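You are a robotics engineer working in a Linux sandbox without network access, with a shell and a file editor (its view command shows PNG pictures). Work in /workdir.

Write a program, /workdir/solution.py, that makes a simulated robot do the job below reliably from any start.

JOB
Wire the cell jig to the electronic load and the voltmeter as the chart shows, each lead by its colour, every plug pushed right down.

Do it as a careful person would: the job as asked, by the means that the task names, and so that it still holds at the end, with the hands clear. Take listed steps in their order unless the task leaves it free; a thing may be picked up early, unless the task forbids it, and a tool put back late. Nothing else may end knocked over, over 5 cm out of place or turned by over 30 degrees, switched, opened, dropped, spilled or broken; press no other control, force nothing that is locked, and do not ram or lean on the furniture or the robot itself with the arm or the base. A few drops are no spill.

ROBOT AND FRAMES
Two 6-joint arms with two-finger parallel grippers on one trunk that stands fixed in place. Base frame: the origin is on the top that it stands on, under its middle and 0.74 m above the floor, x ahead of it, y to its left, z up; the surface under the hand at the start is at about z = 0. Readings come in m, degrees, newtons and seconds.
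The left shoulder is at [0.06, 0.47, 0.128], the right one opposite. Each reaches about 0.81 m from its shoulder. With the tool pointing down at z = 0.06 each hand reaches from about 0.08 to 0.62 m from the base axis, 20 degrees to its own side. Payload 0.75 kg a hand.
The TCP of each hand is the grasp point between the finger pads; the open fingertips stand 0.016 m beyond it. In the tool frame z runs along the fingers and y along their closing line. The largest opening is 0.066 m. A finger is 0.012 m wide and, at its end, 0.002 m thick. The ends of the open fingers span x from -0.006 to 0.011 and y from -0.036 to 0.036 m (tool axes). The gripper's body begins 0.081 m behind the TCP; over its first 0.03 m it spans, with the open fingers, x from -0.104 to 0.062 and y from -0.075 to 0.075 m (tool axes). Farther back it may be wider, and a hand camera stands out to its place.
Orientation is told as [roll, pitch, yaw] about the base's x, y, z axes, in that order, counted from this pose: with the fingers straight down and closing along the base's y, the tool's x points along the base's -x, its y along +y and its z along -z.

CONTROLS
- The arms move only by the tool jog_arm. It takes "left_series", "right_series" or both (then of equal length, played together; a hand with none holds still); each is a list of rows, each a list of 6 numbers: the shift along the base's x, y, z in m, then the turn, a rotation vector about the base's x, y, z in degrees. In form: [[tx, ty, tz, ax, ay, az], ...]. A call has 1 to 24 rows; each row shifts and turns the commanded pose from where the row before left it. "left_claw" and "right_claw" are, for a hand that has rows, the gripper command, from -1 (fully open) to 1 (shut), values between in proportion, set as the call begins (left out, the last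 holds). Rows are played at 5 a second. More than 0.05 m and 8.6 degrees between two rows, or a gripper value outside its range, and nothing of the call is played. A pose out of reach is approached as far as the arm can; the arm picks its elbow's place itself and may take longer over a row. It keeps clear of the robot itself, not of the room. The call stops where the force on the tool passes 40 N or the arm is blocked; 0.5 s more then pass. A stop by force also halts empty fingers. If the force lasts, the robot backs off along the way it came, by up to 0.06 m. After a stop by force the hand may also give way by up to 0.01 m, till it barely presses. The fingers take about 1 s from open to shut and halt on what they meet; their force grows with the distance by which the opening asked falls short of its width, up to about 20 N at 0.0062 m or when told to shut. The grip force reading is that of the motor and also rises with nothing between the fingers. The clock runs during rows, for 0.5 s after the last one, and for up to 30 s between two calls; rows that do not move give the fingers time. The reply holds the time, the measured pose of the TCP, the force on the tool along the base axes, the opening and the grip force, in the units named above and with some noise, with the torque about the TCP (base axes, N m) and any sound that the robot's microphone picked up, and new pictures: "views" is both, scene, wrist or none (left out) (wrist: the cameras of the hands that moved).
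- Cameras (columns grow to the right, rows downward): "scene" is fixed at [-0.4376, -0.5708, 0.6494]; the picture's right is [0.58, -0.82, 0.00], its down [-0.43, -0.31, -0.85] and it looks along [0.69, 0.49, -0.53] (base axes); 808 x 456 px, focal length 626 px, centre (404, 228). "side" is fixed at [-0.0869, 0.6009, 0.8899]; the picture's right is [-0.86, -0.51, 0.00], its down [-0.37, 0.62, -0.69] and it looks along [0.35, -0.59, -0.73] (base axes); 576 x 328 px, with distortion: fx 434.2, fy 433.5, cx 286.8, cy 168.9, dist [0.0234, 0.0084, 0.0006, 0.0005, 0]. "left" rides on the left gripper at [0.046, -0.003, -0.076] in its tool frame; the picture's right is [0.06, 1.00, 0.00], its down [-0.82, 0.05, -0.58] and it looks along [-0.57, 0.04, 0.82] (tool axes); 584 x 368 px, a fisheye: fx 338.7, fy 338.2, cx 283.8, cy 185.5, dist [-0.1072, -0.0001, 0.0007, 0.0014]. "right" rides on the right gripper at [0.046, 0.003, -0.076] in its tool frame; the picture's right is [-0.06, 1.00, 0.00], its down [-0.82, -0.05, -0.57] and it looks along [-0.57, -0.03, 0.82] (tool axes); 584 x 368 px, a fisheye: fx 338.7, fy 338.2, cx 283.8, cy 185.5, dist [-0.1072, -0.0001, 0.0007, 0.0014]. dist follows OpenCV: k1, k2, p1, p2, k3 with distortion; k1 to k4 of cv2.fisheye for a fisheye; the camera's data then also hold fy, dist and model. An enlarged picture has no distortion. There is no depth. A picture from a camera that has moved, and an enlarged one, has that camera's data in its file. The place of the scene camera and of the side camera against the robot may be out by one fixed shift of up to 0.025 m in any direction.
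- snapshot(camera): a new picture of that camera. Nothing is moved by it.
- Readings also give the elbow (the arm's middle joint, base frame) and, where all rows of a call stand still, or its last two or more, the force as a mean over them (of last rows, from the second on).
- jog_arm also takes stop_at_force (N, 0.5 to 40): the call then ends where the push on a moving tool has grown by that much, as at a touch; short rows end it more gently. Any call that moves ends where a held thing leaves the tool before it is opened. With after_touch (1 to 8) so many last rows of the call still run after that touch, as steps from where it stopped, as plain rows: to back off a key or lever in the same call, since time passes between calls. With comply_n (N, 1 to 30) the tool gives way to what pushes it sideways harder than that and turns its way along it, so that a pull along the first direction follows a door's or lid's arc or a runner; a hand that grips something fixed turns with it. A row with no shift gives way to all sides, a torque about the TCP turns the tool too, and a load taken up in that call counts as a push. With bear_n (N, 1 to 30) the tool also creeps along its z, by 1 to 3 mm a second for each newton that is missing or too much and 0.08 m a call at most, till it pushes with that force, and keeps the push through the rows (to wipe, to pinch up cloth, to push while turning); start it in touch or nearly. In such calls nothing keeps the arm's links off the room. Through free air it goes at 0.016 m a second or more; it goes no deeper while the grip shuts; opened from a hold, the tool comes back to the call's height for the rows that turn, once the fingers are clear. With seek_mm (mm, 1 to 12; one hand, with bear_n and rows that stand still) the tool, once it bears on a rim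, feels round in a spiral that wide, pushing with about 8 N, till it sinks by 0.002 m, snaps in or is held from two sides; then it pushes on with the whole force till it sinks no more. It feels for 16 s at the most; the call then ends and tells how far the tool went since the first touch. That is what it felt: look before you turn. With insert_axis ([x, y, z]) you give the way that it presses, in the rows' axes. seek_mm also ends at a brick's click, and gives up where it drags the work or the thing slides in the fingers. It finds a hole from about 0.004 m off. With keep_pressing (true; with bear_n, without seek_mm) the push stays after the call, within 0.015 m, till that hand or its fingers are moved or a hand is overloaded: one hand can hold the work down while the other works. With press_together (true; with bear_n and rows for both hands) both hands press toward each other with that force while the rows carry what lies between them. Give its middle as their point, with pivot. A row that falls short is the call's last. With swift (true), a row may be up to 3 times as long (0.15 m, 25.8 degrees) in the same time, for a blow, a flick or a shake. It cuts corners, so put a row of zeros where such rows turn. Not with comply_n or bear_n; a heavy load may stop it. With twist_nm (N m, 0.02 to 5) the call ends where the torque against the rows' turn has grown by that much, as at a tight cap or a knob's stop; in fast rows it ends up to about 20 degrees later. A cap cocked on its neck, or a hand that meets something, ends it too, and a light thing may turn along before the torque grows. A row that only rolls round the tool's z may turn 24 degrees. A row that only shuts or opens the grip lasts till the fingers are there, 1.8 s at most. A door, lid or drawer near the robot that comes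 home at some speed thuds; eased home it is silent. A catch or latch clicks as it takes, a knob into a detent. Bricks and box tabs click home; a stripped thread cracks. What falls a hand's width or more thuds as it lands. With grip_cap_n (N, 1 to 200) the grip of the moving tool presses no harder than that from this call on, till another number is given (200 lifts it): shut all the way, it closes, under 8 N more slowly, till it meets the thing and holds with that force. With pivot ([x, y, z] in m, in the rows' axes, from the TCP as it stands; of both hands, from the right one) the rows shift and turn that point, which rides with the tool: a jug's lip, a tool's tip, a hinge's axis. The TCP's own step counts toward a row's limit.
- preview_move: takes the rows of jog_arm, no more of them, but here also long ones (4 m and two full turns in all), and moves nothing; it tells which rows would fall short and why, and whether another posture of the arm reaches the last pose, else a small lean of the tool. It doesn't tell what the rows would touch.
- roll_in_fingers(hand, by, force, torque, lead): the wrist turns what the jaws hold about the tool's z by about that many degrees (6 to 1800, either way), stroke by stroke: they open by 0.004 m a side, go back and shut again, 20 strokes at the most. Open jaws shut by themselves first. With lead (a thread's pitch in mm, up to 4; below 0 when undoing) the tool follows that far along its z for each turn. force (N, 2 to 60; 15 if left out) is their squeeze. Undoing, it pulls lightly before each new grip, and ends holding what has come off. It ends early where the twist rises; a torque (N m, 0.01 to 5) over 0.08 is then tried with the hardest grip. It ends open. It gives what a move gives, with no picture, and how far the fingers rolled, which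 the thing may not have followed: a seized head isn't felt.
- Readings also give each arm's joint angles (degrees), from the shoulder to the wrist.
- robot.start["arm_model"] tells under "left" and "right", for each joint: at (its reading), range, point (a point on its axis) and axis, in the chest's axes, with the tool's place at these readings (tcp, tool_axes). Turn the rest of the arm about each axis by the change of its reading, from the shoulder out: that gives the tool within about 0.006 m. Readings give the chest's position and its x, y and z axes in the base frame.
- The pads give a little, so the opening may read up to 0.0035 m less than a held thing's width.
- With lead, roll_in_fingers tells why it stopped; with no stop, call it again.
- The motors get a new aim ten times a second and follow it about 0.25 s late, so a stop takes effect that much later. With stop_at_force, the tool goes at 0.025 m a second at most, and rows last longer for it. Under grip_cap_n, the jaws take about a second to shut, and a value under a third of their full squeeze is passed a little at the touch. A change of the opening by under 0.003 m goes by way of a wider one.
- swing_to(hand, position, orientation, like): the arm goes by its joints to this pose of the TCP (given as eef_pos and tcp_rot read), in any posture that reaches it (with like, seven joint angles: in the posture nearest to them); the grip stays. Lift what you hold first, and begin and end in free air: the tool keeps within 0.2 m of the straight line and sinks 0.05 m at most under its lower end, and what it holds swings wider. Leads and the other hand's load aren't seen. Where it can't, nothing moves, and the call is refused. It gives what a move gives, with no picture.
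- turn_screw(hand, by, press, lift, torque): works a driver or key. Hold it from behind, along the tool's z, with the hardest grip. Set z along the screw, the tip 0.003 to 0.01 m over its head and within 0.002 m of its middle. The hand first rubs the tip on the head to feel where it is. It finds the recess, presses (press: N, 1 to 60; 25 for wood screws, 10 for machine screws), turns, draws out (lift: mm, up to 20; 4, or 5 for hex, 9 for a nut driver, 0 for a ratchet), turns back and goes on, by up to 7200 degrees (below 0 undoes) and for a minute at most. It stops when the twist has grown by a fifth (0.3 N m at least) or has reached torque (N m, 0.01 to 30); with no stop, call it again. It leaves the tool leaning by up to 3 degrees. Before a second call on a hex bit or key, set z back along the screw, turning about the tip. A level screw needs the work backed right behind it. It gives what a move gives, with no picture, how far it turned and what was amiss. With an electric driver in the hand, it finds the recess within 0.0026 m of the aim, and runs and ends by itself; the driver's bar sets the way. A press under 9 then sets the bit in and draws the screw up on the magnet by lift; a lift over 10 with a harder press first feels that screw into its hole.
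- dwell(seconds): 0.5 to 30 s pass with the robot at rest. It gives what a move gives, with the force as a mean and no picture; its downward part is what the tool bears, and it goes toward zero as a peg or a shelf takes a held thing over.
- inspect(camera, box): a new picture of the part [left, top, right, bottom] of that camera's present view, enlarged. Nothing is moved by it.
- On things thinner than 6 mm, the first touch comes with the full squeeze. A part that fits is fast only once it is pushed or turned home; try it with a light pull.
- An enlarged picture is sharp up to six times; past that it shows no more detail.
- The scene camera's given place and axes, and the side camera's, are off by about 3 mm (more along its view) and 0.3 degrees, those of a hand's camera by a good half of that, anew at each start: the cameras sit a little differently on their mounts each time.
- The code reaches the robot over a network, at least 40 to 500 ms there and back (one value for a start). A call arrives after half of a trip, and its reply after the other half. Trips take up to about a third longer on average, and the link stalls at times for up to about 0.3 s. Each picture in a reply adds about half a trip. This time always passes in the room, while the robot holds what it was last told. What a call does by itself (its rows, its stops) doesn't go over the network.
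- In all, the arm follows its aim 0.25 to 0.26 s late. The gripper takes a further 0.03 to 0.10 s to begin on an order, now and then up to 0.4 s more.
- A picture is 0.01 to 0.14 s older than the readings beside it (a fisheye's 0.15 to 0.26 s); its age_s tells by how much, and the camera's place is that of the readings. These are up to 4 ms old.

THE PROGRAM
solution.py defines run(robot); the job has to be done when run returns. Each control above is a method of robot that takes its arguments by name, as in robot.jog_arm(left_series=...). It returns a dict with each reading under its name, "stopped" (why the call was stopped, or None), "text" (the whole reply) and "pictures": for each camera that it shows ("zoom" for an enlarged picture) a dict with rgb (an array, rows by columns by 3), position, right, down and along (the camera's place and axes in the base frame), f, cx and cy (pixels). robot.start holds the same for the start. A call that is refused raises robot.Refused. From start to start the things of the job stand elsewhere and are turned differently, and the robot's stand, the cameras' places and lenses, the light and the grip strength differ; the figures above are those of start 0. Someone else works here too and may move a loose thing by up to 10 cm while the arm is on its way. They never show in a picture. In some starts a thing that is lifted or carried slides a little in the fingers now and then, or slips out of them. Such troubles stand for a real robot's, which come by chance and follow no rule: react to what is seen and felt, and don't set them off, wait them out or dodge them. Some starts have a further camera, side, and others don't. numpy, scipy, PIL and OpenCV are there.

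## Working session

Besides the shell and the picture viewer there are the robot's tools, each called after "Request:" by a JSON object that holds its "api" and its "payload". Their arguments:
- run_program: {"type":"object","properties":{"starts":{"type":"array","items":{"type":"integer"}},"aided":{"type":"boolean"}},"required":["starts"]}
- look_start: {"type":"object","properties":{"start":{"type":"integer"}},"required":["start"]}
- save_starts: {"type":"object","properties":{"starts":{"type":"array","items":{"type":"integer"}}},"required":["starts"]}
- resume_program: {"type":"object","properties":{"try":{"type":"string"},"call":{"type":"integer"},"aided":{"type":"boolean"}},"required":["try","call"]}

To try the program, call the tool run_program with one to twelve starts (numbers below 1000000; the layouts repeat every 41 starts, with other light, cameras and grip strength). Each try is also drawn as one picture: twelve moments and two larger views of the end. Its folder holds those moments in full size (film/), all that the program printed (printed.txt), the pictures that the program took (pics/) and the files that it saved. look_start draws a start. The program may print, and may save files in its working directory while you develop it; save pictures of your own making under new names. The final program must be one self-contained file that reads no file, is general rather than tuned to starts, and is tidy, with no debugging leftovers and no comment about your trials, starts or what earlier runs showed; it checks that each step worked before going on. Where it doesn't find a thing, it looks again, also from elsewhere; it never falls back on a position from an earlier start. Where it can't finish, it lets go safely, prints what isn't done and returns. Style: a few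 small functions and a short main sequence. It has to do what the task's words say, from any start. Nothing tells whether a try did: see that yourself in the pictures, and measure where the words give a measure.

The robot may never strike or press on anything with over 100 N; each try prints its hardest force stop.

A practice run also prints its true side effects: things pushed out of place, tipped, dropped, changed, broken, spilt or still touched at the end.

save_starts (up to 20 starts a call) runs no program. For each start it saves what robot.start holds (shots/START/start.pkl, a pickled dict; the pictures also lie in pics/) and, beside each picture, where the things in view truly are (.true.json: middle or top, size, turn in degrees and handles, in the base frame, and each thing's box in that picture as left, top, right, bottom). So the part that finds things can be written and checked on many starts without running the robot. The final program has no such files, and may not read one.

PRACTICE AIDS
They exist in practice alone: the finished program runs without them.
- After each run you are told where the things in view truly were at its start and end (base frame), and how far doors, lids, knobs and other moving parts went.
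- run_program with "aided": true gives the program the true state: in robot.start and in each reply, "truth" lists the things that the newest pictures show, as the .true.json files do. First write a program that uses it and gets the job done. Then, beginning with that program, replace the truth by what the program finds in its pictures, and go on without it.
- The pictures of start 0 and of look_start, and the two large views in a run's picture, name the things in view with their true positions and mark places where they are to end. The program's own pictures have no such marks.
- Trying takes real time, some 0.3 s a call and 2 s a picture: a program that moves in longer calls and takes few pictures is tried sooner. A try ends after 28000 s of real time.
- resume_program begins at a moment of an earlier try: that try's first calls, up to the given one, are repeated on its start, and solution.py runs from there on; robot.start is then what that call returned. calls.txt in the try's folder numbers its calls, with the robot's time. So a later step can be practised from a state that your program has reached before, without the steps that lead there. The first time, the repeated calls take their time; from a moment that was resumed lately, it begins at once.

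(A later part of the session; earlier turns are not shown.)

```bash
cd /workdir && cat src/c_sight.py
```

```text
# ---------------------------------------------------------------- sight

# Plug frame: origin in the middle of the body, x toward the pin, z up when it lies on the bench.
BODY, ROUNDING = np.array([0.030, 0.0139, 0.0139]), 0.0024
TIP, TIP_RADIUS, PIN_RADIUS = 0.032, 0.0016, 0.002
BOOT_END, BOOT_RADII = 0.0253, (0.0045, 0.003)
GRAZING = 0.3  # a face seen at a smaller sine than this mirrors its surroundings
RING_RADIUS = 0.0096


class View:
    """A picture without distortion, and the pose of the camera that took it."""

    def __init__(self, picture):
        self.rgb = picture["rgb"].astype(np.float32)
        self.f, self.centre = picture["f"], np.array([picture["cx"], picture["cy"]]) - 0.5
        axes = Rotation.from_matrix(np.transpose([picture[k] for k in ("right", "down", "along")]))
        self.eye = Pose(np.array(picture["position"]), axes.as_matrix())

    def pixel(self, points):
        local = self.eye.to_local(points)
        return local[..., :2] / np.maximum(local[..., 2:], 1e-3) * self.f + self.centre

    def holds(self, pixels):
        return np.all((pixels > 2) & (pixels < np.array(self.rgb.shape[1::-1]) - 3), axis=-1)

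    def onto(self, point, height):
        """Where the line of sight through the point meets that height."""
        ray = point - self.eye.p
        return self.eye.p + ray * (height - self.eye.p[2]) / ray[2]

    def sample(self, pixels):
        columns, rows = np.moveaxis(pixels.astype(np.float32), -1, 0)
        return cv2.remap(self.rgb, columns, rows, cv2.INTER_CUBIC, borderMode=cv2.BORDER_REPLICATE).clip(0)


def tone(rgb, colour):
    """Grows with the likeness to a lead's colour; its differences hardly depend on the light."""
    r, g, b = np.moveaxis(np.log(rgb + 8), -1, 0)
    if colour == "red":
        return r - g - 0.5 * np.maximum(g - b, 0)
    if colour == "yellow":
        return g - b - 2 * np.maximum(r - g - 0.2, 0)
    if colour == "blue":
        return b - (r + g) / 2
    return 0.6 * np.min([r, g, b], axis=0) - 1.6 * np.max([r, g, b], axis=0)


def circle(radius, count):
    angles = np.linspace(0, 2 * np.pi, count, endpoint=False)
    return radius * np.c_[np.cos(angles), np.sin(angles), np.zeros(count)]


class RingShape:
    """The coloured ring round a socket."""
    name = "ring"
    inside, outside = circle(0.007, 12), circle(0.0135, 12)
    headings, attitudes = [0], [np.eye(3)]
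    slack, gloom, hidden = (20, 20, 20, 4, 4, 1), 0, 3

    @staticmethod
    def outline(eye):
        """Points of the outline as seen from the eye, their outward normals, and which are bare metal."""
        points = circle(RING_RADIUS, 90)
        return points, unit(np.cross(np.cross(UP, points), eye - points)), np.zeros(90, bool)


class PlugShape:
    """A banana plug: pin, rounded body and tapered boot."""
    name = "plug"
    inside = np.array([(x, y, 0) for x in (-11, -4, 4, 11) for y in (-4, 4)] + [(x, 0, 0) for x in (-18, -20, -22, -24)]) / 1000
    outside = np.array([(x, s * y, 0) for x, y in ((-25, 9), (-11, 12), (0, 12), (11, 12), (20, 3), (23, 2)) for s in (-1, 1)]) / 1000
    headings, attitudes = range(0, 360, 10), [np.eye(3), about("x", 30), about("x", -30), about("y", 22), about("y", 45)]
    slack, gloom, hidden = (20, 20, 20, 5, 5, 30), 0, 0

    @staticmethod
    def body_outline(eye):
        corners = np.array(list(itertools.product((-1, 1), repeat=3))) * (BODY / 2 - ROUNDING)
        facing = eye * (np.abs(eye) - BODY / 2 > GRAZING * np.linalg.norm(eye))
        seen = (corners - facing) @ swing(UP, -facing)
        starts = corners[cv2.convexHull((seen[:, :2] / seen[:, 2:]).astype(np.float32), returnPoints=False)[:, 0]]
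        ends = np.roll(starts, -1, axis=0)
        normals = unit(np.cross(starts - eye, ends - eye))
        normals *= np.sign(normals @ eye)[:, None]
        for a, b, normal, following in zip(starts, ends, normals, np.roll(normals, -1, axis=0)):
            for t in middles(np.linalg.norm(np.cross(b - a, unit(eye))) ** 0.5 * 110):
                yield a + t * (b - a) + ROUNDING * normal, normal
            for t in middles(3 * np.linalg.norm(following - normal)):
                between = unit(normal + t * (following - normal))
                yield b + ROUNDING * between, between

    @classmethod
    def outline(cls, eye):
        axis, near = np.array([1.0, 0, 0]), unit(eye * [0, 1, 1])
        side = np.cross(axis, near)
        marks = [(point, normal, False) for point, normal in cls.body_outline(eye)
                 if abs(point @ side) > 1.1 * (PIN_RADIUS if normal[0] > 0 else BOOT_RADII[0])]
        for out in (-side, side):
            a, b = out * BOOT_RADII[0] - axis * BODY[0] / 2, out * BOOT_RADII[1] - axis * BOOT_END
            normal = unit(np.cross(a - eye, b - eye))
            marks += [(a + t * (b - a), normal * np.sign(normal @ out), False) for t in np.linspace(0.3, 0.85, 5)]
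            for angle in (0.9, 1.0, 1.1):
                rim = BOOT_RADII[1] * (np.sin(angle) * out + np.cos(angle) * np.sign(eye[0] + BOOT_END) * near)
                marks.append((rim - axis * BOOT_END, unit(np.cross(side, eye - rim + axis * BOOT_END)), False))
            marks += [(axis * x + out * PIN_RADIUS, out, True) for x in np.linspace(0.021, 0.029, 5)]
        ball = axis * (TIP - TIP_RADIUS)
        for angle in np.linspace(-0.8, 0.8, 9):
            normal = np.cos(angle) * unit(np.cross(side, ball - eye)) + np.sin(angle) * side
            marks.append((ball + TIP_RADIUS * normal, normal, True))
        return map(np.array, zip(*marks))


class HeldShape(PlugShape):
    """A plug in the hand: an edge against something dark is likely a finger's."""
    gloom = 0.4


def middles(count):
    """The middles of so many equal parts of 0..1."""
    return (np.arange(int(count)) + 0.5) / max(int(count), 1)


def match(view, shape, colour, plane, span):
    """Poses in a plane, up to `span` from its origin, where the picture has the shape's colour pattern."""
    cell = 0.0015
    steps = np.arange(-span - 0.03, span + 0.03, cell)
    grid = plane.to_base(np.stack(np.meshgrid(steps, steps, [0], indexing="ij"), axis=-1)[:, :, 0])
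    pixels = view.pixel(grid)
    tones = cv2.GaussianBlur(tone(view.sample(pixels), colour), (0, 0), 0.6)
    usable = view.holds(pixels) & (np.linalg.norm(grid - plane.p, axis=-1) < span)
    relief = cv2.morphologyEx(tones, cv2.MORPH_TOPHAT, np.ones((17, 17), np.uint8))
    cells = np.argwhere(usable & (cv2.blur(relief, (9, 9)) > 0.1))
    scores = np.zeros(tones.shape + (len(shape.headings),))
    for k, angle in enumerate(shape.headings):
        inside, outside = (ndimage.map_coordinates(tones, (cells[:, None] + (points @ about("z", angle).T)[:, :2] / cell).T, order=1)
                           for points in (shape.inside, shape.outside))
        contrast = np.sort(inside, axis=0)[shape.hidden:][:4].mean(axis=0) - np.sort(outside, axis=0)[-4:].mean(axis=0)
        scores[cells[:, 0], cells[:, 1], k] = contrast
    best = scores.max(axis=2)
    peaks = np.argwhere((best > 0.12) & (best == ndimage.maximum_filter(best, 17)))
    return [(Pose(grid[i, j], plane.R @ about("z", shape.headings[scores[i, j].argmax()])), best[i, j]) for i, j in peaks]


def edge_offsets(view, points, normals, metal, colour, reach, gloom):
    """How far outside each outline point the picture has edges (three each, 1 m for none); and pixels per metre."""
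    pixels, across = view.pixel(points), (normals @ view.eye.R)[:, :2]
    scale = view.f / (view.eye.to_local(points)[:, 2] * np.linalg.norm(across, axis=1))
    across = unit(across)[:, None]
    half = int(2 * np.clip(reach * np.median(scale), 2.5, 60))
    steps = np.arange(-half - 6, half + 7) / 2
    line = pixels[:, None] + steps[:, None] * across
    profile = np.mean([view.sample(line + k * across[..., ::-1] * [-1, 1]) for k in (-1, 0, 1)], axis=0)
    tones, steps = tone(profile, colour), steps[6:-6]
    drop = np.where(metal[:, None], 0.4, tones[:, :-12] - tones[:, 12:]).clip(0, 0.4)
    slope = np.linalg.norm(ndimage.gaussian_filter1d(profile, 2, axis=1, order=1), axis=2)
    before, here, after = slope[:, 5:-7], slope[:, 6:-6], slope[:, 7:-5]
    edge = (here >= before) & (here > after) & (drop > 0.15) & (here > 0.6 + 1.4 * metal[:, None])
    score = edge * here * drop / (profile.mean(axis=2)[:, 6:-6] + 20) * view.holds(pixels)[:, None]
    i, j = np.arange(len(points))[:, None], np.argsort(-score, axis=1)[:, :3]
    offsets = steps[j] + 0.25 * (before - after)[i, j] / np.minimum((before - 2 * here + after)[i, j], -1e-6)
    score, behind = score[i, j], profile[i, j + 12].max(axis=2)
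    found = (score > 0.25 * score[:, :1]) & (behind > gloom * (np.percentile(behind[:, 0], 80) + 30))
    return np.where(found, offsets / scale[:, None], 1), np.median(scale)


def fit(view, shape, colour, guess, slack):
    """Lay the shape's outline on the picture's edges; gives its pose and the share of it that agrees.

    `slack` is how far it may shift along its axes (mm) and turn about them (degrees).
    Each round lets many trial steps settle on their nearest edges and takes the best.
    """
    pose, spread = guess, np.r_[np.divide(slack[:3], 1000), np.radians(slack[3:])]
    prior, trials = np.diag(spread ** -2), np.random.default_rng(0).normal(size=(40, 6))
    for reach in np.minimum([5, 3, 1.5, 0.7, 0.3], max(slack[:2])) / 1000:
        points, normals, metal = shape.outline(pose.to_local(view.eye.p))
        offsets, scale = edge_offsets(view, pose.to_base(points), normals @ pose.R.T, metal, colour, reach, shape.gloom)
        noise, slopes = max(reach / 6, 0.5 / scale, 0.00008), np.c_[normals, np.cross(points, normals)]
        back = np.r_[pose.to_local(guess.p), np.radians(turn_between(pose.R, guess.R)) @ pose.R]
        steps = trials @ np.linalg.inv(np.linalg.cholesky(slopes.T @ slopes / len(points) / (reach / 4) ** 2 + prior))
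        for width in noise * np.array([3, 2, 1.5, 1.5, 1.5]):
            moved = steps @ slopes.T
            gaps = offsets - moved[..., None]
            gaps = np.take_along_axis(gaps, np.abs(gaps).argmin(axis=2, keepdims=True), axis=2)
            weighted = (slopes * (width / 2 / (width ** 2 + gaps ** 2)) ** 2).swapaxes(1, 2)
            steps = np.linalg.solve(weighted @ slopes + prior, weighted @ (moved[..., None] + gaps) + prior @ back[:, None])[..., 0]
        agreement = np.mean(1 / (1 + (gaps / noise) ** 2), axis=(1, 2))
        best = np.argmax(agreement - 0.01 * np.sum(((steps - back) / spread) ** 2, axis=1))
        pose = pose @ Pose(steps[best, :3], Rotation.from_rotvec(steps[best, 3:]).as_matrix())
    return pose, agreement[best]


def best_fit(view, shape, colour, guesses, slack):
    """The best fit from any of the guesses, each also tried in the shape's other attitudes."""
    best = (guesses[0], 0)
    for (rank, attitude), guess in itertools.product(enumerate(shape.attitudes), guesses):
        if best[1] < 0.75 - 0.04 * rank:
            best = max(best, fit(view, shape, colour, Pose(guess.p, guess.R @ attitude), slack), key=lambda item: item[1])
    return best


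def sightings(view, shape, colour, plane, span):
    """All that may be things of that shape and colour near a plane, as (pose, agreement)."""
    for guess, contrast in match(view, shape, colour, plane, span):
        if contrast > 0.25:
            found = best_fit(view, shape, colour, [guess], shape.slack); found[1] > 0.45 and note_fit(view, shape, found[0], contrast, found[1]); yield found; continue  #dev
            yield best_fit(view, shape, colour, [guess], shape.slack)


def track(view, shape, colour, last, span, least, slack=None):
    """The present pose of a thing that was at `last`, give or take `span`."""
    matches = sorted(match(view, shape, colour, last, span), key=lambda item: -item[1]) if span else []
    beside = [last.shifted(view.eye.R @ step) for step in circle(0.007, 8 if span else 0)]
    pose, agreement = best_fit(view, shape, colour, [last] + [guess for guess, _ in matches[:4]] + beside, slack or shape.slack)
    if pose is not None: note_fit(view, shape, pose, 0, agreement); pose.q = agreement  #dev
    note("    track", shape.name, colour, "%.2f" % agreement, *([mm(pose.p), angles(pose), "moved", mm(pose.p - last.p)] if pose else []), level=2)  #dev
    if agreement < least:
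        raise Setback(f"lost sight of the {colour} {shape.name}")
    return pose


def trace_cable(view, colour, start):
    """Poses along a cable, as far as it shows. It is followed from the start against its x axis."""
    bends = np.arange(-39, 40, 3)
    strips = np.array([[(-x, y, 0) for x in np.linspace(0.003, 0.03, 10)] for y in (-0.001, 0.001, -0.006, 0.006)])
    strips = np.array([strips.reshape(-1, 3) @ about("z", bend).T for bend in bends])
    course = [start]
    while len(course) < 45:
        tones = tone(view.sample(view.pixel(course[-1].to_base(strips))), colour).reshape(len(bends), 4, -1)
        contrast = (tones[:, :2].mean(axis=1) - tones[:, 2:].max(axis=1)).clip(0)
        best = np.argmax(np.sqrt(contrast).mean(axis=1) * np.cos(np.radians(bends)))
        if np.median(contrast[best]) < 0.12 or not view.holds(view.pixel(course[-1].p)):
            break
        course.append(course[-1] @ level([0, 0, 0], bends[best]) @ level([-0.008, 0, 0]))
    return course[1:]


def is_crossed(view, colour, cable):
    """Whether something lies across a traced cable: its colour fails somewhere along the way."""
    band = np.array([[(x, y, 0) for y in np.linspace(-0.009, 0.009, 19)] for x in (0.006, 0.004, 0.002, 0)])
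    tones = tone(view.sample(view.pixel(np.concatenate([pose.to_base(band) for pose in cable]))), colour)
    amounts = (tones[:, 4:-4] - np.median(tones[:, [0, -1]])).clip(0).sum(axis=1)
    return np.any(amounts[:-12] < 0.35 * np.median(amounts))
```

```bash
cd /workdir && cat src/d_bench.py src/e_plan.py
```

```text
# ---------------------------------------------------------------- the bench

# The chart joins the two sockets that are ringed in the same colour.
COLOURS = ("black", "blue", "red", "yellow")
# Name, height, width, distance between the sockets, and their colours from left to right.
BOXES = (("load", 0.046, 0.15, 0.05, ("red", "black")),
         ("jig", 0.034, 0.19, 0.044, ("red", "yellow", "blue", "black")),
         ("voltmeter", 0.04, 0.12, 0.05, ("blue", "yellow")))
BOX_DEPTH, FRONT_TO_SOCKETS = 0.128, 0.024
LYING = BODY[2] / 2
WIDE, NEAR, HELD = (100, 0, 468, 368), (150, 0, 420, 270), (160, 0, 400, 240)  # parts of a hand camera's view


@dataclass(eq=False)
class Box:
    """Its pose is that of the middle of its row of sockets."""
    name: str
    height: float
    width: float
    spacing: float
    colours: tuple
    pose: Pose = None

    @property
    def block(self):
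        foot = self.pose @ level([BOX_DEPTH / 2 - FRONT_TO_SOCKETS, 0, -self.height])
        return Block(foot, [BOX_DEPTH / 2, self.width / 2, self.height])


@dataclass(eq=False)
class Socket:
    box: Box
    colour: str
    plugged: bool = False
    home: bool = False

    @property
    def offset(self):
        index = self.box.colours.index(self.colour)
        return np.array([0, ((len(self.box.colours) - 1) / 2 - index) * self.box.spacing, 0])

    @property
    def place(self):
        return self.box.pose.to_base(self.offset)

    def __str__(self):
        return f"the {self.colour} socket of the {self.box.name}"


@dataclass
class LooseEnd(Pose):
    """A lying plug, with poses along its cable and how clearly it was seen."""
    cable: list
    clarity: float


class Bench:
    """The arms, and what is known of the things they work on."""

    def __init__(self, robot):
        self.robot = robot
        self.arms = [Arm(robot, "left"), Arm(robot, "right")]
        self.boxes = [Box(*entry) for entry in BOXES]
        self.sockets = [Socket(box, colour) for box in self.boxes for colour in box.colours]
        self.loose = {colour: [] for colour in COLOURS}
        self.fumbles = []  # arm and style of the grips that have failed in a row
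        self.doubts = Counter()  # sockets, and ways to them, where an insertion has failed

    def free(self, colour):
        return [socket for socket in self.sockets if socket.colour == colour and not socket.plugged]

    def anchors(self, colour):
        return [socket.place for socket in self.sockets if socket.colour == colour and socket.plugged]

    def obstacles(self):
        """The robot's trunk and shoulders, the boxes, the chart and the plugs that stand in sockets."""
        blocks = [Block(level([0, 0, 0]), [0, 0, 0.13], 0.05), Block(Pose(0.125 * UP, about("y", -18)), [0, 0, 0.5], 0.03)]
        for arm in self.arms:
            blocks += [arm.foot, Block(arm.foot.pose, [0, 0, 0.18], 0.07)]
        blocks += [box.block for box in self.boxes]
        blocks += [Block(self.boxes[1].pose @ level([0.24, 0, 0]), [0.1, 1, 0.24])]
        return blocks + [Block(level(socket.place), [0, 0, 0.056], 0.009) for socket in self.sockets if socket.plugged]


def above(arm, pose, height=0.0):
    """The pose raised by that height. Where the arm cannot lean back so far up there, it leans less."""
    options = [Pose(pose.p + height * UP, pose.R @ about("y", -less)) for less in range(0, 41, 4)]
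    return next((option for option in options if arm.margins(option).min() > 3),
                max(options, key=lambda option: arm.margins(option).min()))


def lookout(arm, x, y):
    """A pose from which the hand camera has a wide view of the bench round that place."""
    place = [np.clip(x + 0.03, 0.1, 0.3), arm.side * np.clip(arm.side * y, 0.08, 0.33), 0.34]
    return above(arm, Pose(np.array(place), tool_axes(0, 106)))


def rise(arm, height=0.17):
    if arm.aim.p[2] < height - 0.01:
        arm.move(above(arm, arm.aim, height - arm.aim.p[2]))


def park(arm):
    """Rise clear of the leads and go to the arm's own side."""
    home = lookout(arm, 0.17, arm.side)
    if np.linalg.norm(arm.aim.p - home.p) > 0.02:
        rise(arm)
        arm.move(home)


def bring(bench, arm, *goals, opening=None):
    """Send one arm somewhere, with the other one out of its way."""
    for other in bench.arms:
        if other is not arm:
            park(other)
    arm.move(*goals, opening=opening)


def overviews(bench, likely):
    """Pictures of the bench from above, from all over. Places on the list `likely`, which may grow, come first."""
    others = [(x, y) for x in (0.17, 0.27, 0.07) for y in (0.16, -0.16, -0.04, 0.04, 0.3, -0.3)]
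    while others:
        x, y = (likely or others).pop(0)[:2]
        arm = bench.arms[int(y < 0)]
        rise(arm)
        bring(bench, arm, lookout(arm, x, y), opening=FULL_OPENING)
        arm.unwind()
        yield arm.look(WIDE)


def locate_boxes(bench, view, boxes):
    """Place the boxes by the pattern of their free rings, or a known box by one ring; gives those placed."""
    plane = level([0.35, view.eye.p[1], 0.04])
    rings = {colour: [ring.p for ring, agreement in sightings(view, RingShape, colour, plane, 0.22)
                      if agreement > 0.8 and abs(ring.p[2] - plane.p[2]) < 0.05] for colour in COLOURS}
    placed = []
    for box in boxes:
        seen = [(socket, view.onto(place, box.height)) for socket in bench.sockets
                if socket.box is box and not socket.plugged for place in rings[socket.colour]]
        pairs = [((left.offset - right.offset)[1], heading(a - b) - 90, left, a)
                 for (left, a), (right, b) in itertools.combinations(seen, 2) if left is not right
                 and abs(np.linalg.norm(a - b) / (left.offset - right.offset)[1] - 1) < 0.15 and abs(heading(a - b) - 90) < 35]
        if pairs:
            _, turn, socket, place = max(pairs, key=lambda pair: pair[0])
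            box.pose = level(place, turn) @ level(-socket.offset)
            placed.append(box)
            note("box", box.name, mm(box.pose.p), "%.0f" % turn, len(pairs))  #dev
        elif box.pose and (shifts := [place - socket.place for socket, place in seen
                                      if np.linalg.norm(place - socket.place) < 0.13]):
            box.pose = box.pose.shifted(min(shifts, key=np.linalg.norm))
            placed.append(box)
            note("box", box.name, mm(box.pose.p), "by one ring")  #dev
    return placed


def find_boxes(bench, boxes):
    """Find the boxes from above, then measure each from nearby."""
    missing = list(boxes)
    for view in overviews(bench, [box.pose.p - [0.1, 0, 0] for box in boxes if box.pose]):
        placed = locate_boxes(bench, view, missing)
        missing = [box for box in missing if box not in placed]
        if not missing:
            break
    else:
        raise Setback(f"the {missing[0].name} is nowhere to be seen")
    for box in reversed(boxes):
        arm = bench.arms[int(box.pose.p[1] < 0)]
        bring(bench, arm, above(arm, Pose(box.pose.p - [0.05, 0, 0], tool_axes(0, 95)), 0.15))
        locate_boxes(bench, arm.look(WIDE), [box])


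def drift(bench, view, place):
    """How far off the boxes appear in this picture, going by a free ring near the place."""
    for socket in sorted(bench.sockets, key=lambda socket: np.linalg.norm(socket.place - place)):
        if not socket.plugged and np.linalg.norm(socket.place - place) < 0.12:
            with suppress(Setback):
                return track(view, RingShape, socket.colour, level(socket.place), 0.05, least=0.7).p - socket.place
    return np.zeros(3)


def loose_ends(bench, view, colour):
    """The plugs of one colour that show in an overview, with a cable to them, and are not in a socket.

    The boxes carry parts that resemble a plug, so what is seen on a box has to be much clearer.
    """
    for plug, agreement in sightings(view, PlugShape, colour, level([0.22, view.eye.p[1], LYING]), 0.3):
        seated = any(np.linalg.norm(view.onto(plug.p, socket.place[2] + 0.015) - socket.place) < 0.035
                     for socket in bench.sockets if socket.plugged and socket.colour == colour)
        support = max(box.height * (box.block.distance(view.onto(plug.p, box.height)) < 0.001) for box in bench.boxes)
        plug = level(view.onto(plug.p, support + LYING), heading(plug.R[:, 0]))
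        cable, clarity = trace_cable(view, colour, plug @ level([-BOOT_END, 0, 0])), agreement - 0.18 * (support > 0)
        if not seated and len(cable) > 3 and clarity > 0.46:
            yield LooseEnd(plug.p, plug.R, cable, clarity)


def distinct(ends):
    """One of each group of sightings that lie close together, the clearest first."""
    ends = sorted(ends, key=lambda end: -end.clarity)
    return [end for i, end in enumerate(ends) if all(np.linalg.norm(end.p - other.p) > 0.07 for other in ends[:i])]


def find_plugs(bench, colour):
    """Look for the loose plugs of one lead, longer where they are unclear, and note the others that come into view."""
    seen, likely = {each: [] for each in COLOURS}, [plug.p for plug in bench.loose[colour]]
    for count, view in enumerate(overviews(bench, likely)):
        before = len(seen[colour])
        for each in filter(bench.free, COLOURS):
            seen[each] = distinct([*seen[each], *loose_ends(bench, view, each)])
        if sum(end.clarity > 0.58 - 0.02 * count for end in seen[colour]) >= len(bench.free(colour)):
            break
        if before < len(seen[colour]) < len(bench.free(colour)) and not likely:
            likely.append(seen[colour][0].to_base([-0.42, 0, 0]))
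    for each, plugs in seen.items():
        unseen = [old for old in bench.loose[each] if all(np.linalg.norm(old.p - new.p) > 0.12 for new in plugs)]
        bench.loose[each] = (plugs + (unseen if each != colour else []))[:len(bench.free(each))]
    note("plugs", colour, count, *[mm(p.p) + " %.0f q%.2f" % (heading(p.R[:, 0]), p.clarity) for p in seen[colour]])  #dev
    return sorted(bench.loose[colour], key=lambda plug: -plug.p[1])


# ---------------------------------------------------------------- planning

FINGERTIP = 0.016
# Balls (x, y, z, radius in the tool frame) that cover the nearly shut fingers, and the rest of the hand.
FINGER_BALLS = [(0, side * y, z, radius) for side in (-1, 1) for y, z, radius in
                ((0.016, 0.01, 0.005), (0.021, -0.015, 0.009), (0.026, -0.04, 0.013), (0.03, -0.065, 0.017))]
HAND_BALLS = ([(0, y, -0.096, 0.02) for y in np.linspace(-0.057, 0.057, 5)]
              + [(0.046, 0, -0.088, 0.018), (-0.05, 0, -0.11, 0.025), (-0.082, 0, -0.112, 0.03),
                 (0, 0, -0.14, 0.04), (0, 0, -0.2, 0.04)])
BALLS = np.array(FINGER_BALLS + HAND_BALLS)
DETOUR = 4  # the cost of laying a plug down to grip it anew
TOWING_LENGTH = 0.35


class Style(NamedTuple):
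    """A way to grip a lying plug, told by the angles of the hand."""
    pitch: int = 126
    yaw: int = 0
    roll: int = 0

    @property
    def makeshift(self):
        """Such a grip cannot stand the plug up, only bring it to a better place."""
        return self.pitch < 110

    @property
    def cost(self):
        lean = {126: 0, 121: 0.3, 116: 0.9, 100: DETOUR + 0.5, 85: DETOUR + 0.8}[self.pitch]
        return lean + (((self.yaw + 90) % 180 - 90) / 20) ** 2 + (self.roll / 14) ** 2

    def pose(self, height=0.0):
        """The pose of the TCP in the frame of the plug, with so far left to go down."""
        slant = about("z", self.yaw) @ about("x", self.roll)
        axes = slant @ tool_axes(180, self.pitch)
        return Pose(height * slant[:, 2] - 0.002 * UP - FINGERTIP * axes[:, 2], axes)


STYLES = sorted((style for style in itertools.starmap(Style, itertools.product(
    (126, 121, 116, 100, 85), [*range(-24, 25, 8), *range(156, 205, 8)], range(-21, 22, 7)))
    if style.makeshift or style.yaw < 90), key=lambda style: style.cost)


def upright(ring, azimuth, height, back=0.0):
    """A plug that stands with its tip so high over a ring, for a hand that points toward the azimuth."""
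    axes = swing(UP, ring.R[:, 2]) @ about("z", azimuth + 180) @ about("y", 90)
    return Pose(ring.p + axes @ [-TIP - height, 0, back], axes)


def strain(obstacles, arm, pose):
    """The cost of a pose: it grows near joint limits and near obstacles."""
    margins = arm.margins(pose)
    if margins.min() < 0:
        return np.inf
    centres = pose.to_base(BALLS[:, :3])
    centres = np.r_[centres, np.linspace(centres[-1], arm.elbow_at(arm.angles(pose)), 6)[1:]]
    radii = np.r_[BALLS[:, 3], [0.035] * 5]
    if np.any(arm.foot.distance(centres) < radii):
        return np.inf
    gaps = [(centres[:, 2] - radii)[len(FINGER_BALLS):].min()] + [min(block.distance(centres) - radii) for block in obstacles]
    return 3 * np.sum((1 - margins / JOINT_COMFORT).clip(0) ** 2) + np.sum(((0.018 - np.array(gaps)).clip(0) / 0.01) ** 2)


def best_grip(bench, arm, plug):
    """The cheapest grip on a lying plug, as (cost, style)."""
    obstacles, best = bench.obstacles(), (np.inf, None)
    for style in itertools.takewhile(lambda style: style.cost < best[0], STYLES):
        cost = style.cost + sum((tried == style) + 1.5 * (tried.makeshift == style.makeshift)
                                for hand, tried in bench.fumbles if tried and hand is arm)
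        if cost < best[0]:
            pose, over = plug @ style.pose(), plug @ style.pose(0.045)
            if arm.margins(over).min() > 0 and abs(arm.angles(over) - arm.angles(pose)).max() < 60:
                best = min(best, (cost + strain(obstacles, arm, pose), style), key=lambda option: option[0])
    return best


def best_hold(bench, arm, plug, cable, styles=(Style(85), Style(100), Style(85, 180), Style(100, 180))):
    """Where and how to take a cable so as to move its plug, as (place, style)."""
    def cost(option):
        place, style = option
        return (sum(strain(obstacles, arm, place @ style.pose(height)) for height in (0, 0.07))
                + ((np.linalg.norm(place.p - plug.p) - 0.08) / 0.05) ** 2)
    obstacles = bench.obstacles()
    return min(itertools.product(cable, styles), key=cost)


def best_approach(bench, arm, socket, grip):
    """The cheapest way for the hand to point at a socket, as (cost, azimuth)."""
    def cost(azimuth):
        poses = [upright(level(socket.place), azimuth, *stage) @ grip for stage in ((-0.017, 0), (0.04, 0.08))]
        room = min(np.linalg.norm((pose.p - HAND * pose.R[:, 2] - arm.shoulder)[:2]) for pose in poses)
        stretch = sum(np.linalg.norm(poses[1].p - place) for place in bench.anchors(socket.colour))
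        return (sum(strain(obstacles, arm, pose) for pose in poses) + (max(0, 0.19 - room) / 0.04) ** 2
                + (max(0, stretch - 0.32) / 0.03) ** 2 + (azimuth / 70) ** 2 + bench.doubts[arm, socket, round(azimuth / 30)])
    obstacles = bench.obstacles()
    return min((cost(azimuth), azimuth) for azimuth in range(-110, 111, 5))


def best_arm(bench, plug, socket):
    """The arm that takes the plug to the socket most easily, as (cost, arm)."""
    options = []
    for arm in bench.arms:
        cost, style = best_grip(bench, arm, plug)
        if style and not style.makeshift:
            cost += min(best_approach(bench, arm, socket, Style(style.pitch).pose())[0], DETOUR)
        options.append((min(cost, 20 + np.linalg.norm(plug.p - arm.shoulder)), arm))
    return min(options, key=lambda option: option[0])


def towed(plug, socket):
    """Where a plug will lie once the other end of its lead has been carried to the socket."""
    away = (plug.p - socket.place) * [1, 1, 0]
    slack = TOWING_LENGTH - np.linalg.norm(away)
    return plug if slack > 0 else level(plug.p + slack * unit(away), heading(away))


def next_job(bench, colour):
    """Which end of the lead to do now, as (arm, plug, socket). An awkward end should not wait to be nudged."""
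    plugs, sockets = find_plugs(bench, colour), bench.free(colour)
    if not plugs:
        raise Setback(f"no loose {colour} plug is to be seen")
    if len(plugs) < len(sockets):
        sockets = [sockets[int(plugs[0].R[1, 0] < 0)]]
    ends, options = list(zip(plugs, sockets)), []
    for (plug, socket), (other_plug, other_socket) in zip(ends, reversed(ends)):
        cost, arm = best_arm(bench, plug, socket)
        first = cost  #dev
        if other_socket is not socket:
            later = towed(other_plug, socket)
            cost += (1.3 if later is other_plug else 0.7) * min(best_arm(bench, later, other_socket)[0], 10)
            cost += ((np.linalg.norm(other_plug.p - socket.place) - 0.3) / 0.1) ** 2
        options.append((cost, arm, plug, socket))
        note("  option", socket, arm.name, "%.1f %.1f" % (first, cost))  #dev
    return min(options, key=lambda option: option[0])[1:]


def best_spot(bench, arm, socket, grip):
    """A pose on the bench where the held plug can be laid down, and taken up well for its socket."""
    obstacles, here, colour = bench.obstacles(), arm.pose.p, socket.colour
    anchor = (bench.anchors(colour) + [plug.p for plug in bench.loose[colour]] + [here * [1, -1, 1]])[0]
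    others = [plug.p for plugs in bench.loose.values() for plug in plugs]
    onward = {each: min(best_approach(bench, each, socket, Style().pose())[0], 20) for each in bench.arms}
    best = (np.inf, level([*here[:2], LYING], heading((arm.pose @ grip.inverse()).R[:, 1]) - 90))
    for x, y, turn in itertools.product(np.arange(0.1, 0.34, 0.03), np.arange(-0.33, 0.34, 0.03), range(-60, 61, 20)):
        spot = level([x, y, LYING], heading([x, y] - anchor[:2]) + turn)
        cost = ((turn / 40) ** 2 + 4 * np.linalg.norm(spot.p - here) + ((np.linalg.norm(spot.p - anchor) - 0.29) / 0.06) ** 4
                + sum(3 for other in others if np.linalg.norm(spot.p - other) < 0.06))
        if cost < best[0]:
            cost += strain(obstacles, arm, spot @ grip)
            cost += min(strain(obstacles, each, spot @ Style().pose()) + onward[each] for each in bench.arms)
            best = min(best, (cost, spot), key=lambda option: option[0])
    note("  spot cost %.1f" % best[0])  #dev
    return best[1]
```

```bash
cd /workdir && cat src/f_work.py src/z_dev.py build.py
```

```text
# ---------------------------------------------------------------- handling

GRIP_OPENING = 0.028
TOUCH = 8.5  # N: an upward force that is more than the joints' friction
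HARDEST_PUSH = 33  # N
STIFFNESS = 2000  # N/m with which the tool follows its aim
CAMERA = np.array([0.046, 0, -0.076])  # in the tool frame
PIN_LENGTH = TIP - BODY[0] / 2


def holding(arm):
    return 0.0105 < arm.width < 0.0145


def sight_lying(arm, view, colour, plug, span, least=0.45):
    """Measure a plug on the bench. Its roll is left out: the fingers will square it."""
    plug = track(view, PlugShape, colour, plug, span, least)
    note("   lying q%.2f" % plug.q, mm(plug.p), angles(plug), "fingertip at", mm(plug.to_local(arm.pose.to_base([0, 0, FINGERTIP]))), "F", arm.force, true_plug(colour, plug.p))  #dev
    return Pose(plug.p, about("z", heading(plug.R[:, 0])) @ about("y", -np.degrees(np.arcsin(plug.R[2, 0]))))


def sight_held(arm, view, colour, grip, settled=False):
    """Measure the plug in the fingers; gives the pose of the TCP in the plug's frame.

    Clutter behind the pin spoils the measure, so a settled grip is kept unless the plug has plainly slid.
    """
    if not holding(arm):
        raise Setback(f"the {colour} plug is not in the fingers")
    last = arm.pose @ grip.inverse()
    plug, agreement = fit(view, HeldShape, colour, last, (0.7, 1, 0.03, 0.1, 0.1, 1) if settled else (0.7, 2, 3, 0.1, 5, 2))
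    bar = agreement + (0.12 if settled else 0.03)
    for pitch in (0, -8, 8) if settled or agreement > 0.5 else range(-40, 41, 8):
        slid, share = fit(view, HeldShape, colour, Pose(last.p, last.R @ about("y", pitch)), (5, 2, 3, 0.1, 8, 2))
        if share - abs(pitch) / 1000 > bar:
            plug, agreement, bar = slid, share, share - abs(pitch) / 1000
    note_fit(view, HeldShape, plug, 0, agreement)  #dev
    if agreement < 0.12:
        raise Setback(f"the {colour} plug sits badly in the fingers")
    grip = plug.inverse() @ arm.pose
    grip.q = agreement  #dev
    return grip


def choose_grip(bench, arm, plug):
    """The way to grip a lying plug, or None where the cable is the better hold: for want of room, or after fumbles."""
    cost, style = best_grip(bench, arm, plug)
    note(" pick", arm.name, "cost %.1f" % cost, style and tuple(style), mm(plug.p))  #dev
    return style if cost < 9 + sum(-2 if tried else 5 for _, tried in bench.fumbles) else None


def hover(bench, arm, colour, plug, style):
    """Bring the hand over a lying plug; gives the plug as seen from there, and the way to grip it, if any."""
    bring(bench, arm, above(arm, plug @ style.pose(0.04), 0.065), opening=FULL_OPENING)
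    view = arm.look(WIDE)
    seen = sight_lying(arm, view, colour, plug, 0.06, least=0.54)
    place = np.r_[(seen.p - drift(bench, view, seen.p))[:2], np.clip(plug.p[2], seen.p[2] - 0.012, seen.p[2] + 0.012)]
    style = choose_grip(bench, arm, Pose(place, seen.R))
    if style and abs(arm.angles(seen @ style.pose()) - arm.joints).max() > 60:
        arm.move(above(arm, seen @ style.pose(0.04), 0.05))
        seen = sight_lying(arm, arm.look(WIDE), colour, seen, 0.03)
    return seen, style


def lower(arm, goal):
    """Steer down to the goal. Tells whether the fingers have touched something, and takes the push off if so."""
    arm.steer(goal, step=0.009)
    touched = arm.force[2] > TOUCH
    if touched:
        note("  touched", arm.force)  #dev
        arm.move(arm.aim.shifted((arm.force[2] - 3) / STIFFNESS * UP))
    return touched


def close_in(arm, colour, plug, style):
    """Lower the fingers round a lying plug, measuring it at each stage. Gives by how much they miss their place."""
    arm.steer(above(arm, plug @ style.pose(0.055)), opening=0.04)
    plug = sight_lying(arm, arm.look(NEAR), colour, plug, 0.02)
    arm.grip(GRIP_OPENING)
    for stage, height in enumerate((0.018, 0, 0, 0, 0)):
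        touched = lower(arm, plug @ style.pose(height))
        plug = sight_lying(arm, arm.look(NEAR), colour, plug, 0.02)
        miss = plug.to_local(arm.pose.to_base(FINGERTIP * UP)) - style.pose().to_base(FINGERTIP * UP)
        if np.all(np.abs(miss) < ([0.006, 0.008, 0.006] if touched or stage == 4 else [0.003, 0.005, 0.002])):
            return miss
        if touched:
            arm.steer(arm.pose.shifted(0.003 * UP))
            if miss[2] > height + 0.012:
                break
    raise Setback(f"the fingers did not get round the {colour} plug")


def take_plug(arm, colour, plug, style):
    """Grip a lying plug and lift it; gives the pose of the TCP in the plug's frame."""
    miss = close_in(arm, colour, plug, style)
    arm.grip(0)
    note("  closed w %.1f miss" % (arm.width * 1000), mm(miss))  #dev
    if not holding(arm):
        raise Setback(f"no clean grip on the {colour} plug")
    clear = arm.aim.shifted(plug.R @ (style.pose(0.04).p - style.pose().p))
    arm.move(clear, above(arm, clear, 0.05), step=0.02)
    return Style(style.pitch, 180 * (style.yaw > 90)).pose().shifted(miss * [1, 0, 1])


def take_cable(bench, arm, colour, end):
    """Lift the end of a lead by its cable; gives the pose of the TCP in the plug's frame."""
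    place, style = best_hold(bench, arm, end, end.cable)
    bring(bench, arm, above(arm, place @ style.pose(0.07)), opening=FULL_OPENING)
    view = arm.look(WIDE)
    cable = max((trace_cable(view, colour, place @ level([0.025, y, 0])) for y in np.linspace(-0.04, 0.04, 41)), key=len)
    note("  retry: cable", mm(place.p), tuple(style), len(cable))  #dev
    if len(cable) < 4:
        raise Setback(f"lost sight of the {colour} cable")
    place, style = best_hold(bench, arm, end, cable[1:], [style])
    arm.steer(above(arm, place @ style.pose(0.055)), opening=0.034)
    for height in np.arange(0.045, -0.03, -0.006):
        if lower(arm, place @ style.pose(height)):
            break
    arm.grip(0)
    note("  closed w %.1f at" % (arm.width * 1000), mm(place.p))  #dev
    if arm.width < 0.001:
        raise Setback(f"no grip on the {colour} cable")
    arm.move(above(arm, arm.aim, 0.08), step=0.02)
    return style.pose().shifted([-np.linalg.norm(place.p - end.p), 0, 0])


def pick_up(bench, arm, colour, end):
    """Lift the end of a lead, by the plug if that can be; gives the pose of the TCP in the plug's frame."""
    plug, style = end, choose_grip(bench, arm, end)
    try:
        if style:
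            plug, style = hover(bench, arm, colour, end, style)
        grip = take_plug(arm, colour, plug, style) if style else take_cable(bench, arm, colour, end)
    except Setback:
        bench.fumbles.append((arm, style))
        raise
    bench.fumbles.clear()
    bench.loose[colour] = [other for other in bench.loose[colour] if other is not end]
    return grip


def show_grip(grip): return "q%.2f tip" % getattr(grip, "q", 0) + mm(grip.to_base(FINGERTIP * UP)) + " " + angles(Pose(0, grip.R @ tool_axes(180, 126).T))  #dev
def lay_down(bench, arm, socket, grip):
    """Lay the held plug on a free part of the bench."""
    spot = best_spot(bench, arm, socket, grip)
    note(" lay down at", mm(spot.p), angles(spot))  #dev
    rise(arm, 0.11)
    arm.move(above(arm, spot @ grip, 0.08), above(arm, spot @ grip, 0.025))
    arm.steer((spot @ grip).shifted(0.003 * UP), step=0.008)
    bench.loose[socket.colour].append(spot)


class Insertion:
    """Steers a held plug into a socket by the hand camera."""

    def __init__(self, bench, arm, socket, grip, azimuth):
        self.bench, self.arm, self.socket, self.grip, self.azimuth = bench, arm, socket, grip, azimuth
        self.ring, self.snapped = level(socket.place), False
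        self.trail = np.zeros(3)  # from the aim to the tool, when it goes down freely

    @property
    def workable(self):
        """Whether the plug is held, and so that the camera will look down on the ring."""
        return holding(self.arm) and TIP - self.grip.to_base(CAMERA)[0] > 0.025

    @property
    def tip(self):
        """The place of the pin's tip in the frame of the ring."""
        return self.ring.to_local((self.arm.pose @ self.grip.inverse()).to_base([TIP, 0, 0]))

    @property
    def entered(self):
        return self.snapped or holding(self.arm) and self.tip[2] < -0.0035 and np.hypot(*self.tip[:2]) < 0.008

    def goal(self, height, back=0.0):
        return upright(self.ring, self.azimuth, height, back) @ self.grip

    def glide(self, height, short=0.0):
        """The pose at that height in which the camera sees the tip so far short of the hole."""
        down, _, back = unit([TIP, 0, 0] - self.grip.to_base(CAMERA))
        return self.goal(height, short - height * back / max(down, 0.28))

    def survey(self, span, box=HELD, least=0.7):
        """Look at plug and ring."""
        view = self.arm.look(box)
        self.grip = sight_held(self.arm, view, self.socket.colour, self.grip)
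        self.ring = track(view, RingShape, self.socket.colour, self.ring, span, least)
        self.tell()  #dev

    def measure(self, span=0.0):
        """Look at plug and ring from close by, taking their attitudes as known."""
        view = self.arm.look(HELD)
        self.grip = sight_held(self.arm, view, self.socket.colour, self.grip, settled=True)
        self.ring = track(view, RingShape, self.socket.colour, self.ring, span, least=0.3, slack=(8, 8, 8, 0.3, 0.3, 1))
        self.tell()  #dev
    def tell(self):  #dev
        plug = self.arm.pose @ self.grip.inverse(); A = upright(self.ring, self.azimuth, 0).R @ about("y", -90) @ about("z", 180)  #dev
        note("   ins q%.2f" % self.ring.q, "tip", mm(self.ring.R @ self.tip @ A), "tilt", np.degrees(plug.R[:, 0] @ A)[:2], "held", show_grip(self.grip), "F", self.arm.force, true_plug(self.socket.colour, plug.p))  #dev

    def advance(self, pose):
        if not self.workable:
            raise Setback(f"the {self.socket.colour} plug has slipped in the fingers")
        self.arm.steer(pose)

    def find_ring(self):
        """Carry the plug to where the ring comes into view; where it does not, tip the camera farther down."""
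        for nod, aside, least in ((0, 0, 0.7), (20, 0.03, 0.7), (35, -0.03, 0.5)):
            if self.workable:
                tipped = upright(self.ring, self.azimuth, 0.08, 0.06) @ Pose([0, aside, 0], about("y", -nod)) @ self.grip
                bring(self.bench, self.arm, tipped if nod else self.glide(0.045, short=-0.025))
                with suppress(Setback):
                    return self.survey(0.1 if nod else 0.08, WIDE, least)
        raise Setback(f"could not line the plug up with {self.socket}")

    def line_up(self):
        """Bring the tip to just over the hole. A cable may lie before it and hide the ring, so the pin hops there."""
        for height, short in ((0.032, -0.016), (0.012, 0.016)):
            self.advance(self.glide(height, short))
            with suppress(Setback):
                self.survey(0.03)
        self.advance(self.goal(0.035, back=0.025))
        self.advance(self.goal(0.03))
        for height in (0.008, 0.004, 0.003, 0.003):
            self.advance(self.goal(height))
            self.trail = self.arm.pose.p - self.arm.aim.p
            self.measure(0.015)
            if np.hypot(*self.tip[:2]) < 0.002 and self.tip[2] < 0.006:
                return

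    def enter(self):
        """Lower the pin. Where it lands beside the hole, slide it there under a light push, or feel for it."""
        self.arm.steer(self.goal(-0.004), step=0.004)
        for _ in range(8):
            self.measure()
            if self.entered:
                return
            sink = 0.005 if self.tip[2] < -0.0012 else np.clip((TOUCH - self.arm.force[2]) / STIFFNESS, -0.003, 0.003)
            self.arm.steer(self.goal(min(self.tip[2], 0.001) - sink), step=0.002)
        self.arm.seek(-self.ring.R[:, 2], force=10)
        self.measure()

    def push(self):
        """Push until the plug has snapped in and will go no farther, then take the push off."""
        arm, start, down = self.arm, self.arm.pose, -self.ring.R[:, 2]
        enough = HARDEST_PUSH if self.snapped else 20
        for _ in range(16):
            spare, way = HARDEST_PUSH - np.linalg.norm(arm.force), arm.pose.p - start.p
            if spare < 2 or self.snapped and arm.force[2] > enough or np.linalg.norm(np.cross(way, down)) > 0.004:
                break
            arm.steer(start.shifted((way @ down + min(0.004, spare / STIFFNESS)) * down), step=0.0025)
            self.snapped |= "snap" in arm.heard
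        note("  pushed", arm.force, self.snapped)  #dev
        arm.move(Pose(arm.pose.p - self.trail, arm.aim.R), step=0.008)

    def is_home(self):
        """Seen from so low, the ring may not show; the snap then has to do."""
        try:
            self.measure()
        except Setback:
            return self.snapped
        return self.tip[2] + PIN_LENGTH < (0.0012 if self.snapped else 0.0005)

    def regrip(self):
        """Let the standing plug right itself, and take it again by the upper half of its body."""
        plug = self.arm.pose @ self.grip.inverse()
        self.arm.grip(GRIP_OPENING)
        for _ in range(3):
            self.arm.steer(plug @ self.grip.shifted([-0.003, 0, -0.002] - self.grip.to_base(FINGERTIP * UP)), step=0.004)
        self.arm.grip(0)
        self.grip = plug.inverse() @ self.arm.pose

    def seat(self):
        """Set the pin into the hole and push the plug right down."""
        for _ in range(5):
            if not self.entered:
                self.find_ring()
            with suppress(Setback):
              try:  #dev
                if self.entered:
                    note("  retry: regrip")  #dev
                    self.regrip()
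                else:
                    self.line_up()
                    self.enter()
                if self.entered:
                    self.push()
                    if self.is_home():
                        return
              except Setback as setback: note("  retry:", setback)  #dev
            if not self.entered:
                self.arm.move(self.arm.aim.shifted(0.025 * UP))
        raise Setback(f"the plug did not go home in {self.socket}")

    def leave(self):
        self.arm.grip(GRIP_OPENING)
        self.arm.steer(self.goal(0.005, 0.025))
        self.arm.move(self.goal(0.06, 0.07), step=0.025)


def plan_insertion(bench, arm, socket, grip):
    """An insertion with the plug as it is held, or None where a new grip would serve much better."""
    grip = sight_held(arm, arm.look(HELD), socket.colour, grip)
    note("  held", show_grip(grip))  #dev
    cost, azimuth = best_approach(bench, arm, socket, grip)
    easiest = min(best_approach(bench, each, socket, Style().pose())[0] for each in bench.arms)
    note(" insert", socket, "cost %.1f az %d easiest %.1f" % (cost, azimuth, easiest))  #dev
    insertion = Insertion(bench, arm, socket, grip, azimuth)
    return insertion if insertion.workable and cost < easiest + DETOUR else None


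def plug_in(bench, colour):
    """Take one end of a lead to its socket, or at least to where it can be gripped for that."""
    if doubtful := [socket.box for socket in bench.free(colour) if bench.doubts.pop(socket, 0)]:
        find_boxes(bench, doubtful)
    arm, end, socket = next_job(bench, colour)
    grip = insertion = None
    try:
        grip = pick_up(bench, arm, colour, end)
        if holding(arm) and (insertion := plan_insertion(bench, arm, socket, grip)):
            bench.doubts.update([socket, (arm, socket, round(insertion.azimuth / 30))])
            insertion.seat()
            socket.home = True
            bench.doubts.clear()
            note("DONE", socket)  #dev
    finally:
        if insertion and insertion.entered:
            socket.plugged = True
            insertion.leave()
        else:
            with suppress(Setback):
                if grip and arm.width > 0.001:
                    lay_down(bench, arm, socket, grip)
            arm.grip(GRIP_OPENING)
        rise(arm)


def working_order(bench):
    """Leads that lie under another come last, and a long reach across the jig before a plug stands in its way."""
    order = ["black", "blue"] + (["yellow", "red"] if bench.boxes[1].pose.p[1] < 0 else ["red", "yellow"])
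    crossings = Counter()
    with suppress(Setback):
        for view in itertools.islice(overviews(bench, []), 2):
            crossings.update(colour for colour in COLOURS for end in loose_ends(bench, view, colour)
                             if is_crossed(view, colour, end.cable))
    note("crossings", dict(crossings))  #dev
    return sorted(order, key=lambda colour: crossings[colour])


def attempt(bench, step, *arguments):
    """Run a step and tell whether it worked."""
    try:
        step(*arguments)
        return True
    except (Setback, bench.robot.Refused) as setback:
        note("SETBACK", setback); return False  #dev
        print(f"Setback: {setback}.")
        return False


def connect(bench, colour):
    """Plug in what is still loose of one lead."""
    bench.fumbles.clear()
    for _ in range(8):
        if _STATE["setbacks"] >= 8: break  #dev
        if bench.free(colour):
            attempt(bench, plug_in, bench, colour)


def run(robot):
    bench = Bench(robot)
    for arm in sorted(bench.arms, key=lambda arm: -abs(arm.pose.p[1])):
        attempt(bench, park, arm)
    if any(attempt(bench, find_boxes, bench, bench.boxes) for _ in range(3)):
        for colour in working_order(bench) * 3:
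            connect(bench, colour)
    for arm in bench.arms:
        attempt(bench, park, arm)
    for socket in bench.sockets:
        if not socket.home:
            print(f"Not done: {socket} has no plug pushed right down.")
import json as _json, time as _time
np.set_printoptions(precision=1, suppress=True, linewidth=250)
_LOG = {}
_STATE = dict(setbacks=0, calls=0, t=0.0, truth=[])
def _file(name):
    if name not in _LOG: _LOG[name] = open(name, "w")
    return _LOG[name]
def note(*a, level=1):
    s = " ".join(str(x) for x in a); _STATE["setbacks"] += s.startswith("SETBACK")
    print("%4d %6.1f %s" % (_STATE["calls"], _STATE["t"], s), file=_file("log2.txt"), flush=True)
    if level == 1: print("%4d %6.1f %s" % (_STATE["calls"], _STATE["t"], s), file=_file("log.txt"), flush=True)
def mm(v): return "[" + " ".join("%.1f" % (1000 * x) for x in np.ravel(v)) + "]"
def angles(pose): return "ypr[%.0f %.1f %.1f]" % tuple(Rotation.from_matrix(pose.R).as_euler("ZYX", degrees=True))
def note_move(arm, r, n):
    odd = r["stopped"] or r.get("heard") or abs(arm.angles(arm.pose) - arm.joints).max() > 20 or "short" in r["text"]
    note("    mv", arm.name[0], n, mm(arm.pose.p), "trail", mm(arm.pose.p - arm.aim.p), "F", arm.force, "w %.1f" % (1000 * arm.width), "q", arm.joints.round().astype(int), *(["!!", r["stopped"], r.get("heard"), [l for l in r["text"].split("\n") if "short" in l]] if odd else []), level=1 if odd else 2)
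    print(_json.dumps(dict(n=_STATE["calls"], arm=arm.name, aim=arm.angles(arm.aim).tolist(), q=arm.angles(arm.pose).tolist(), F=arm.force.tolist(), M=r[arm.name + "_moment"])), file=_file("moves.jsonl"), flush=True)
def note_look(arm): pass
def note_fit(view, shape, pose, contrast, agreement):
    print(_json.dumps(dict(n=_STATE["calls"], eye=view.eye.p.tolist(), shape=shape.__name__, p=pose.p.tolist(), R=pose.R.tolist(), c=float(contrast), q=float(agreement))), file=_file("fits.jsonl"), flush=True)
def true_plug(colour, near):
    T = [t for t in _STATE["truth"] if t["name"] == colour + " banana plug"]
    if not T: return ""
    t = min(T, key=lambda t: np.linalg.norm(np.subtract(t["centre"], near)))
    return "TRUE %s tilt %s" % (t["centre"], t.get("tilt"))
class _Spy:
    def __init__(s, robot): s._r = robot; s.start = robot.start; s.Refused = robot.Refused
    def __getattr__(s, name):
        def call(**k):
            r = getattr(s._r, name)(**k); _STATE["calls"] += 1; _STATE["t"] = r.get("t", _STATE["t"])
            if r.get("truth"): _STATE["truth"] = r["truth"]
            return r
        return call
_run = run
def run(robot):
    t0 = _time.time()
    try: _run(_Spy(robot))
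    finally: note("END wall %.0f cpu %.0f" % (_time.time() - t0, _time.process_time()))
import glob,sys
final=len(sys.argv)>1 and sys.argv[1]=='final'
s=''.join(open(f).read() for f in sorted(glob.glob('/workdir/src/[a-y]_*.py')))
if final: s=''.join(l for l in s.splitlines(True) if not l.rstrip().endswith('#dev'))
else:
    for x in sys.argv[1:]: s+='\n\n'+open(x).read()
    s+='\n\n'+open('/workdir/src/z_dev.py').read()
open('/workdir/solution.py','w').write(s); compile(s,'solution.py','exec'); print(s.count('\n'),'lines')
```

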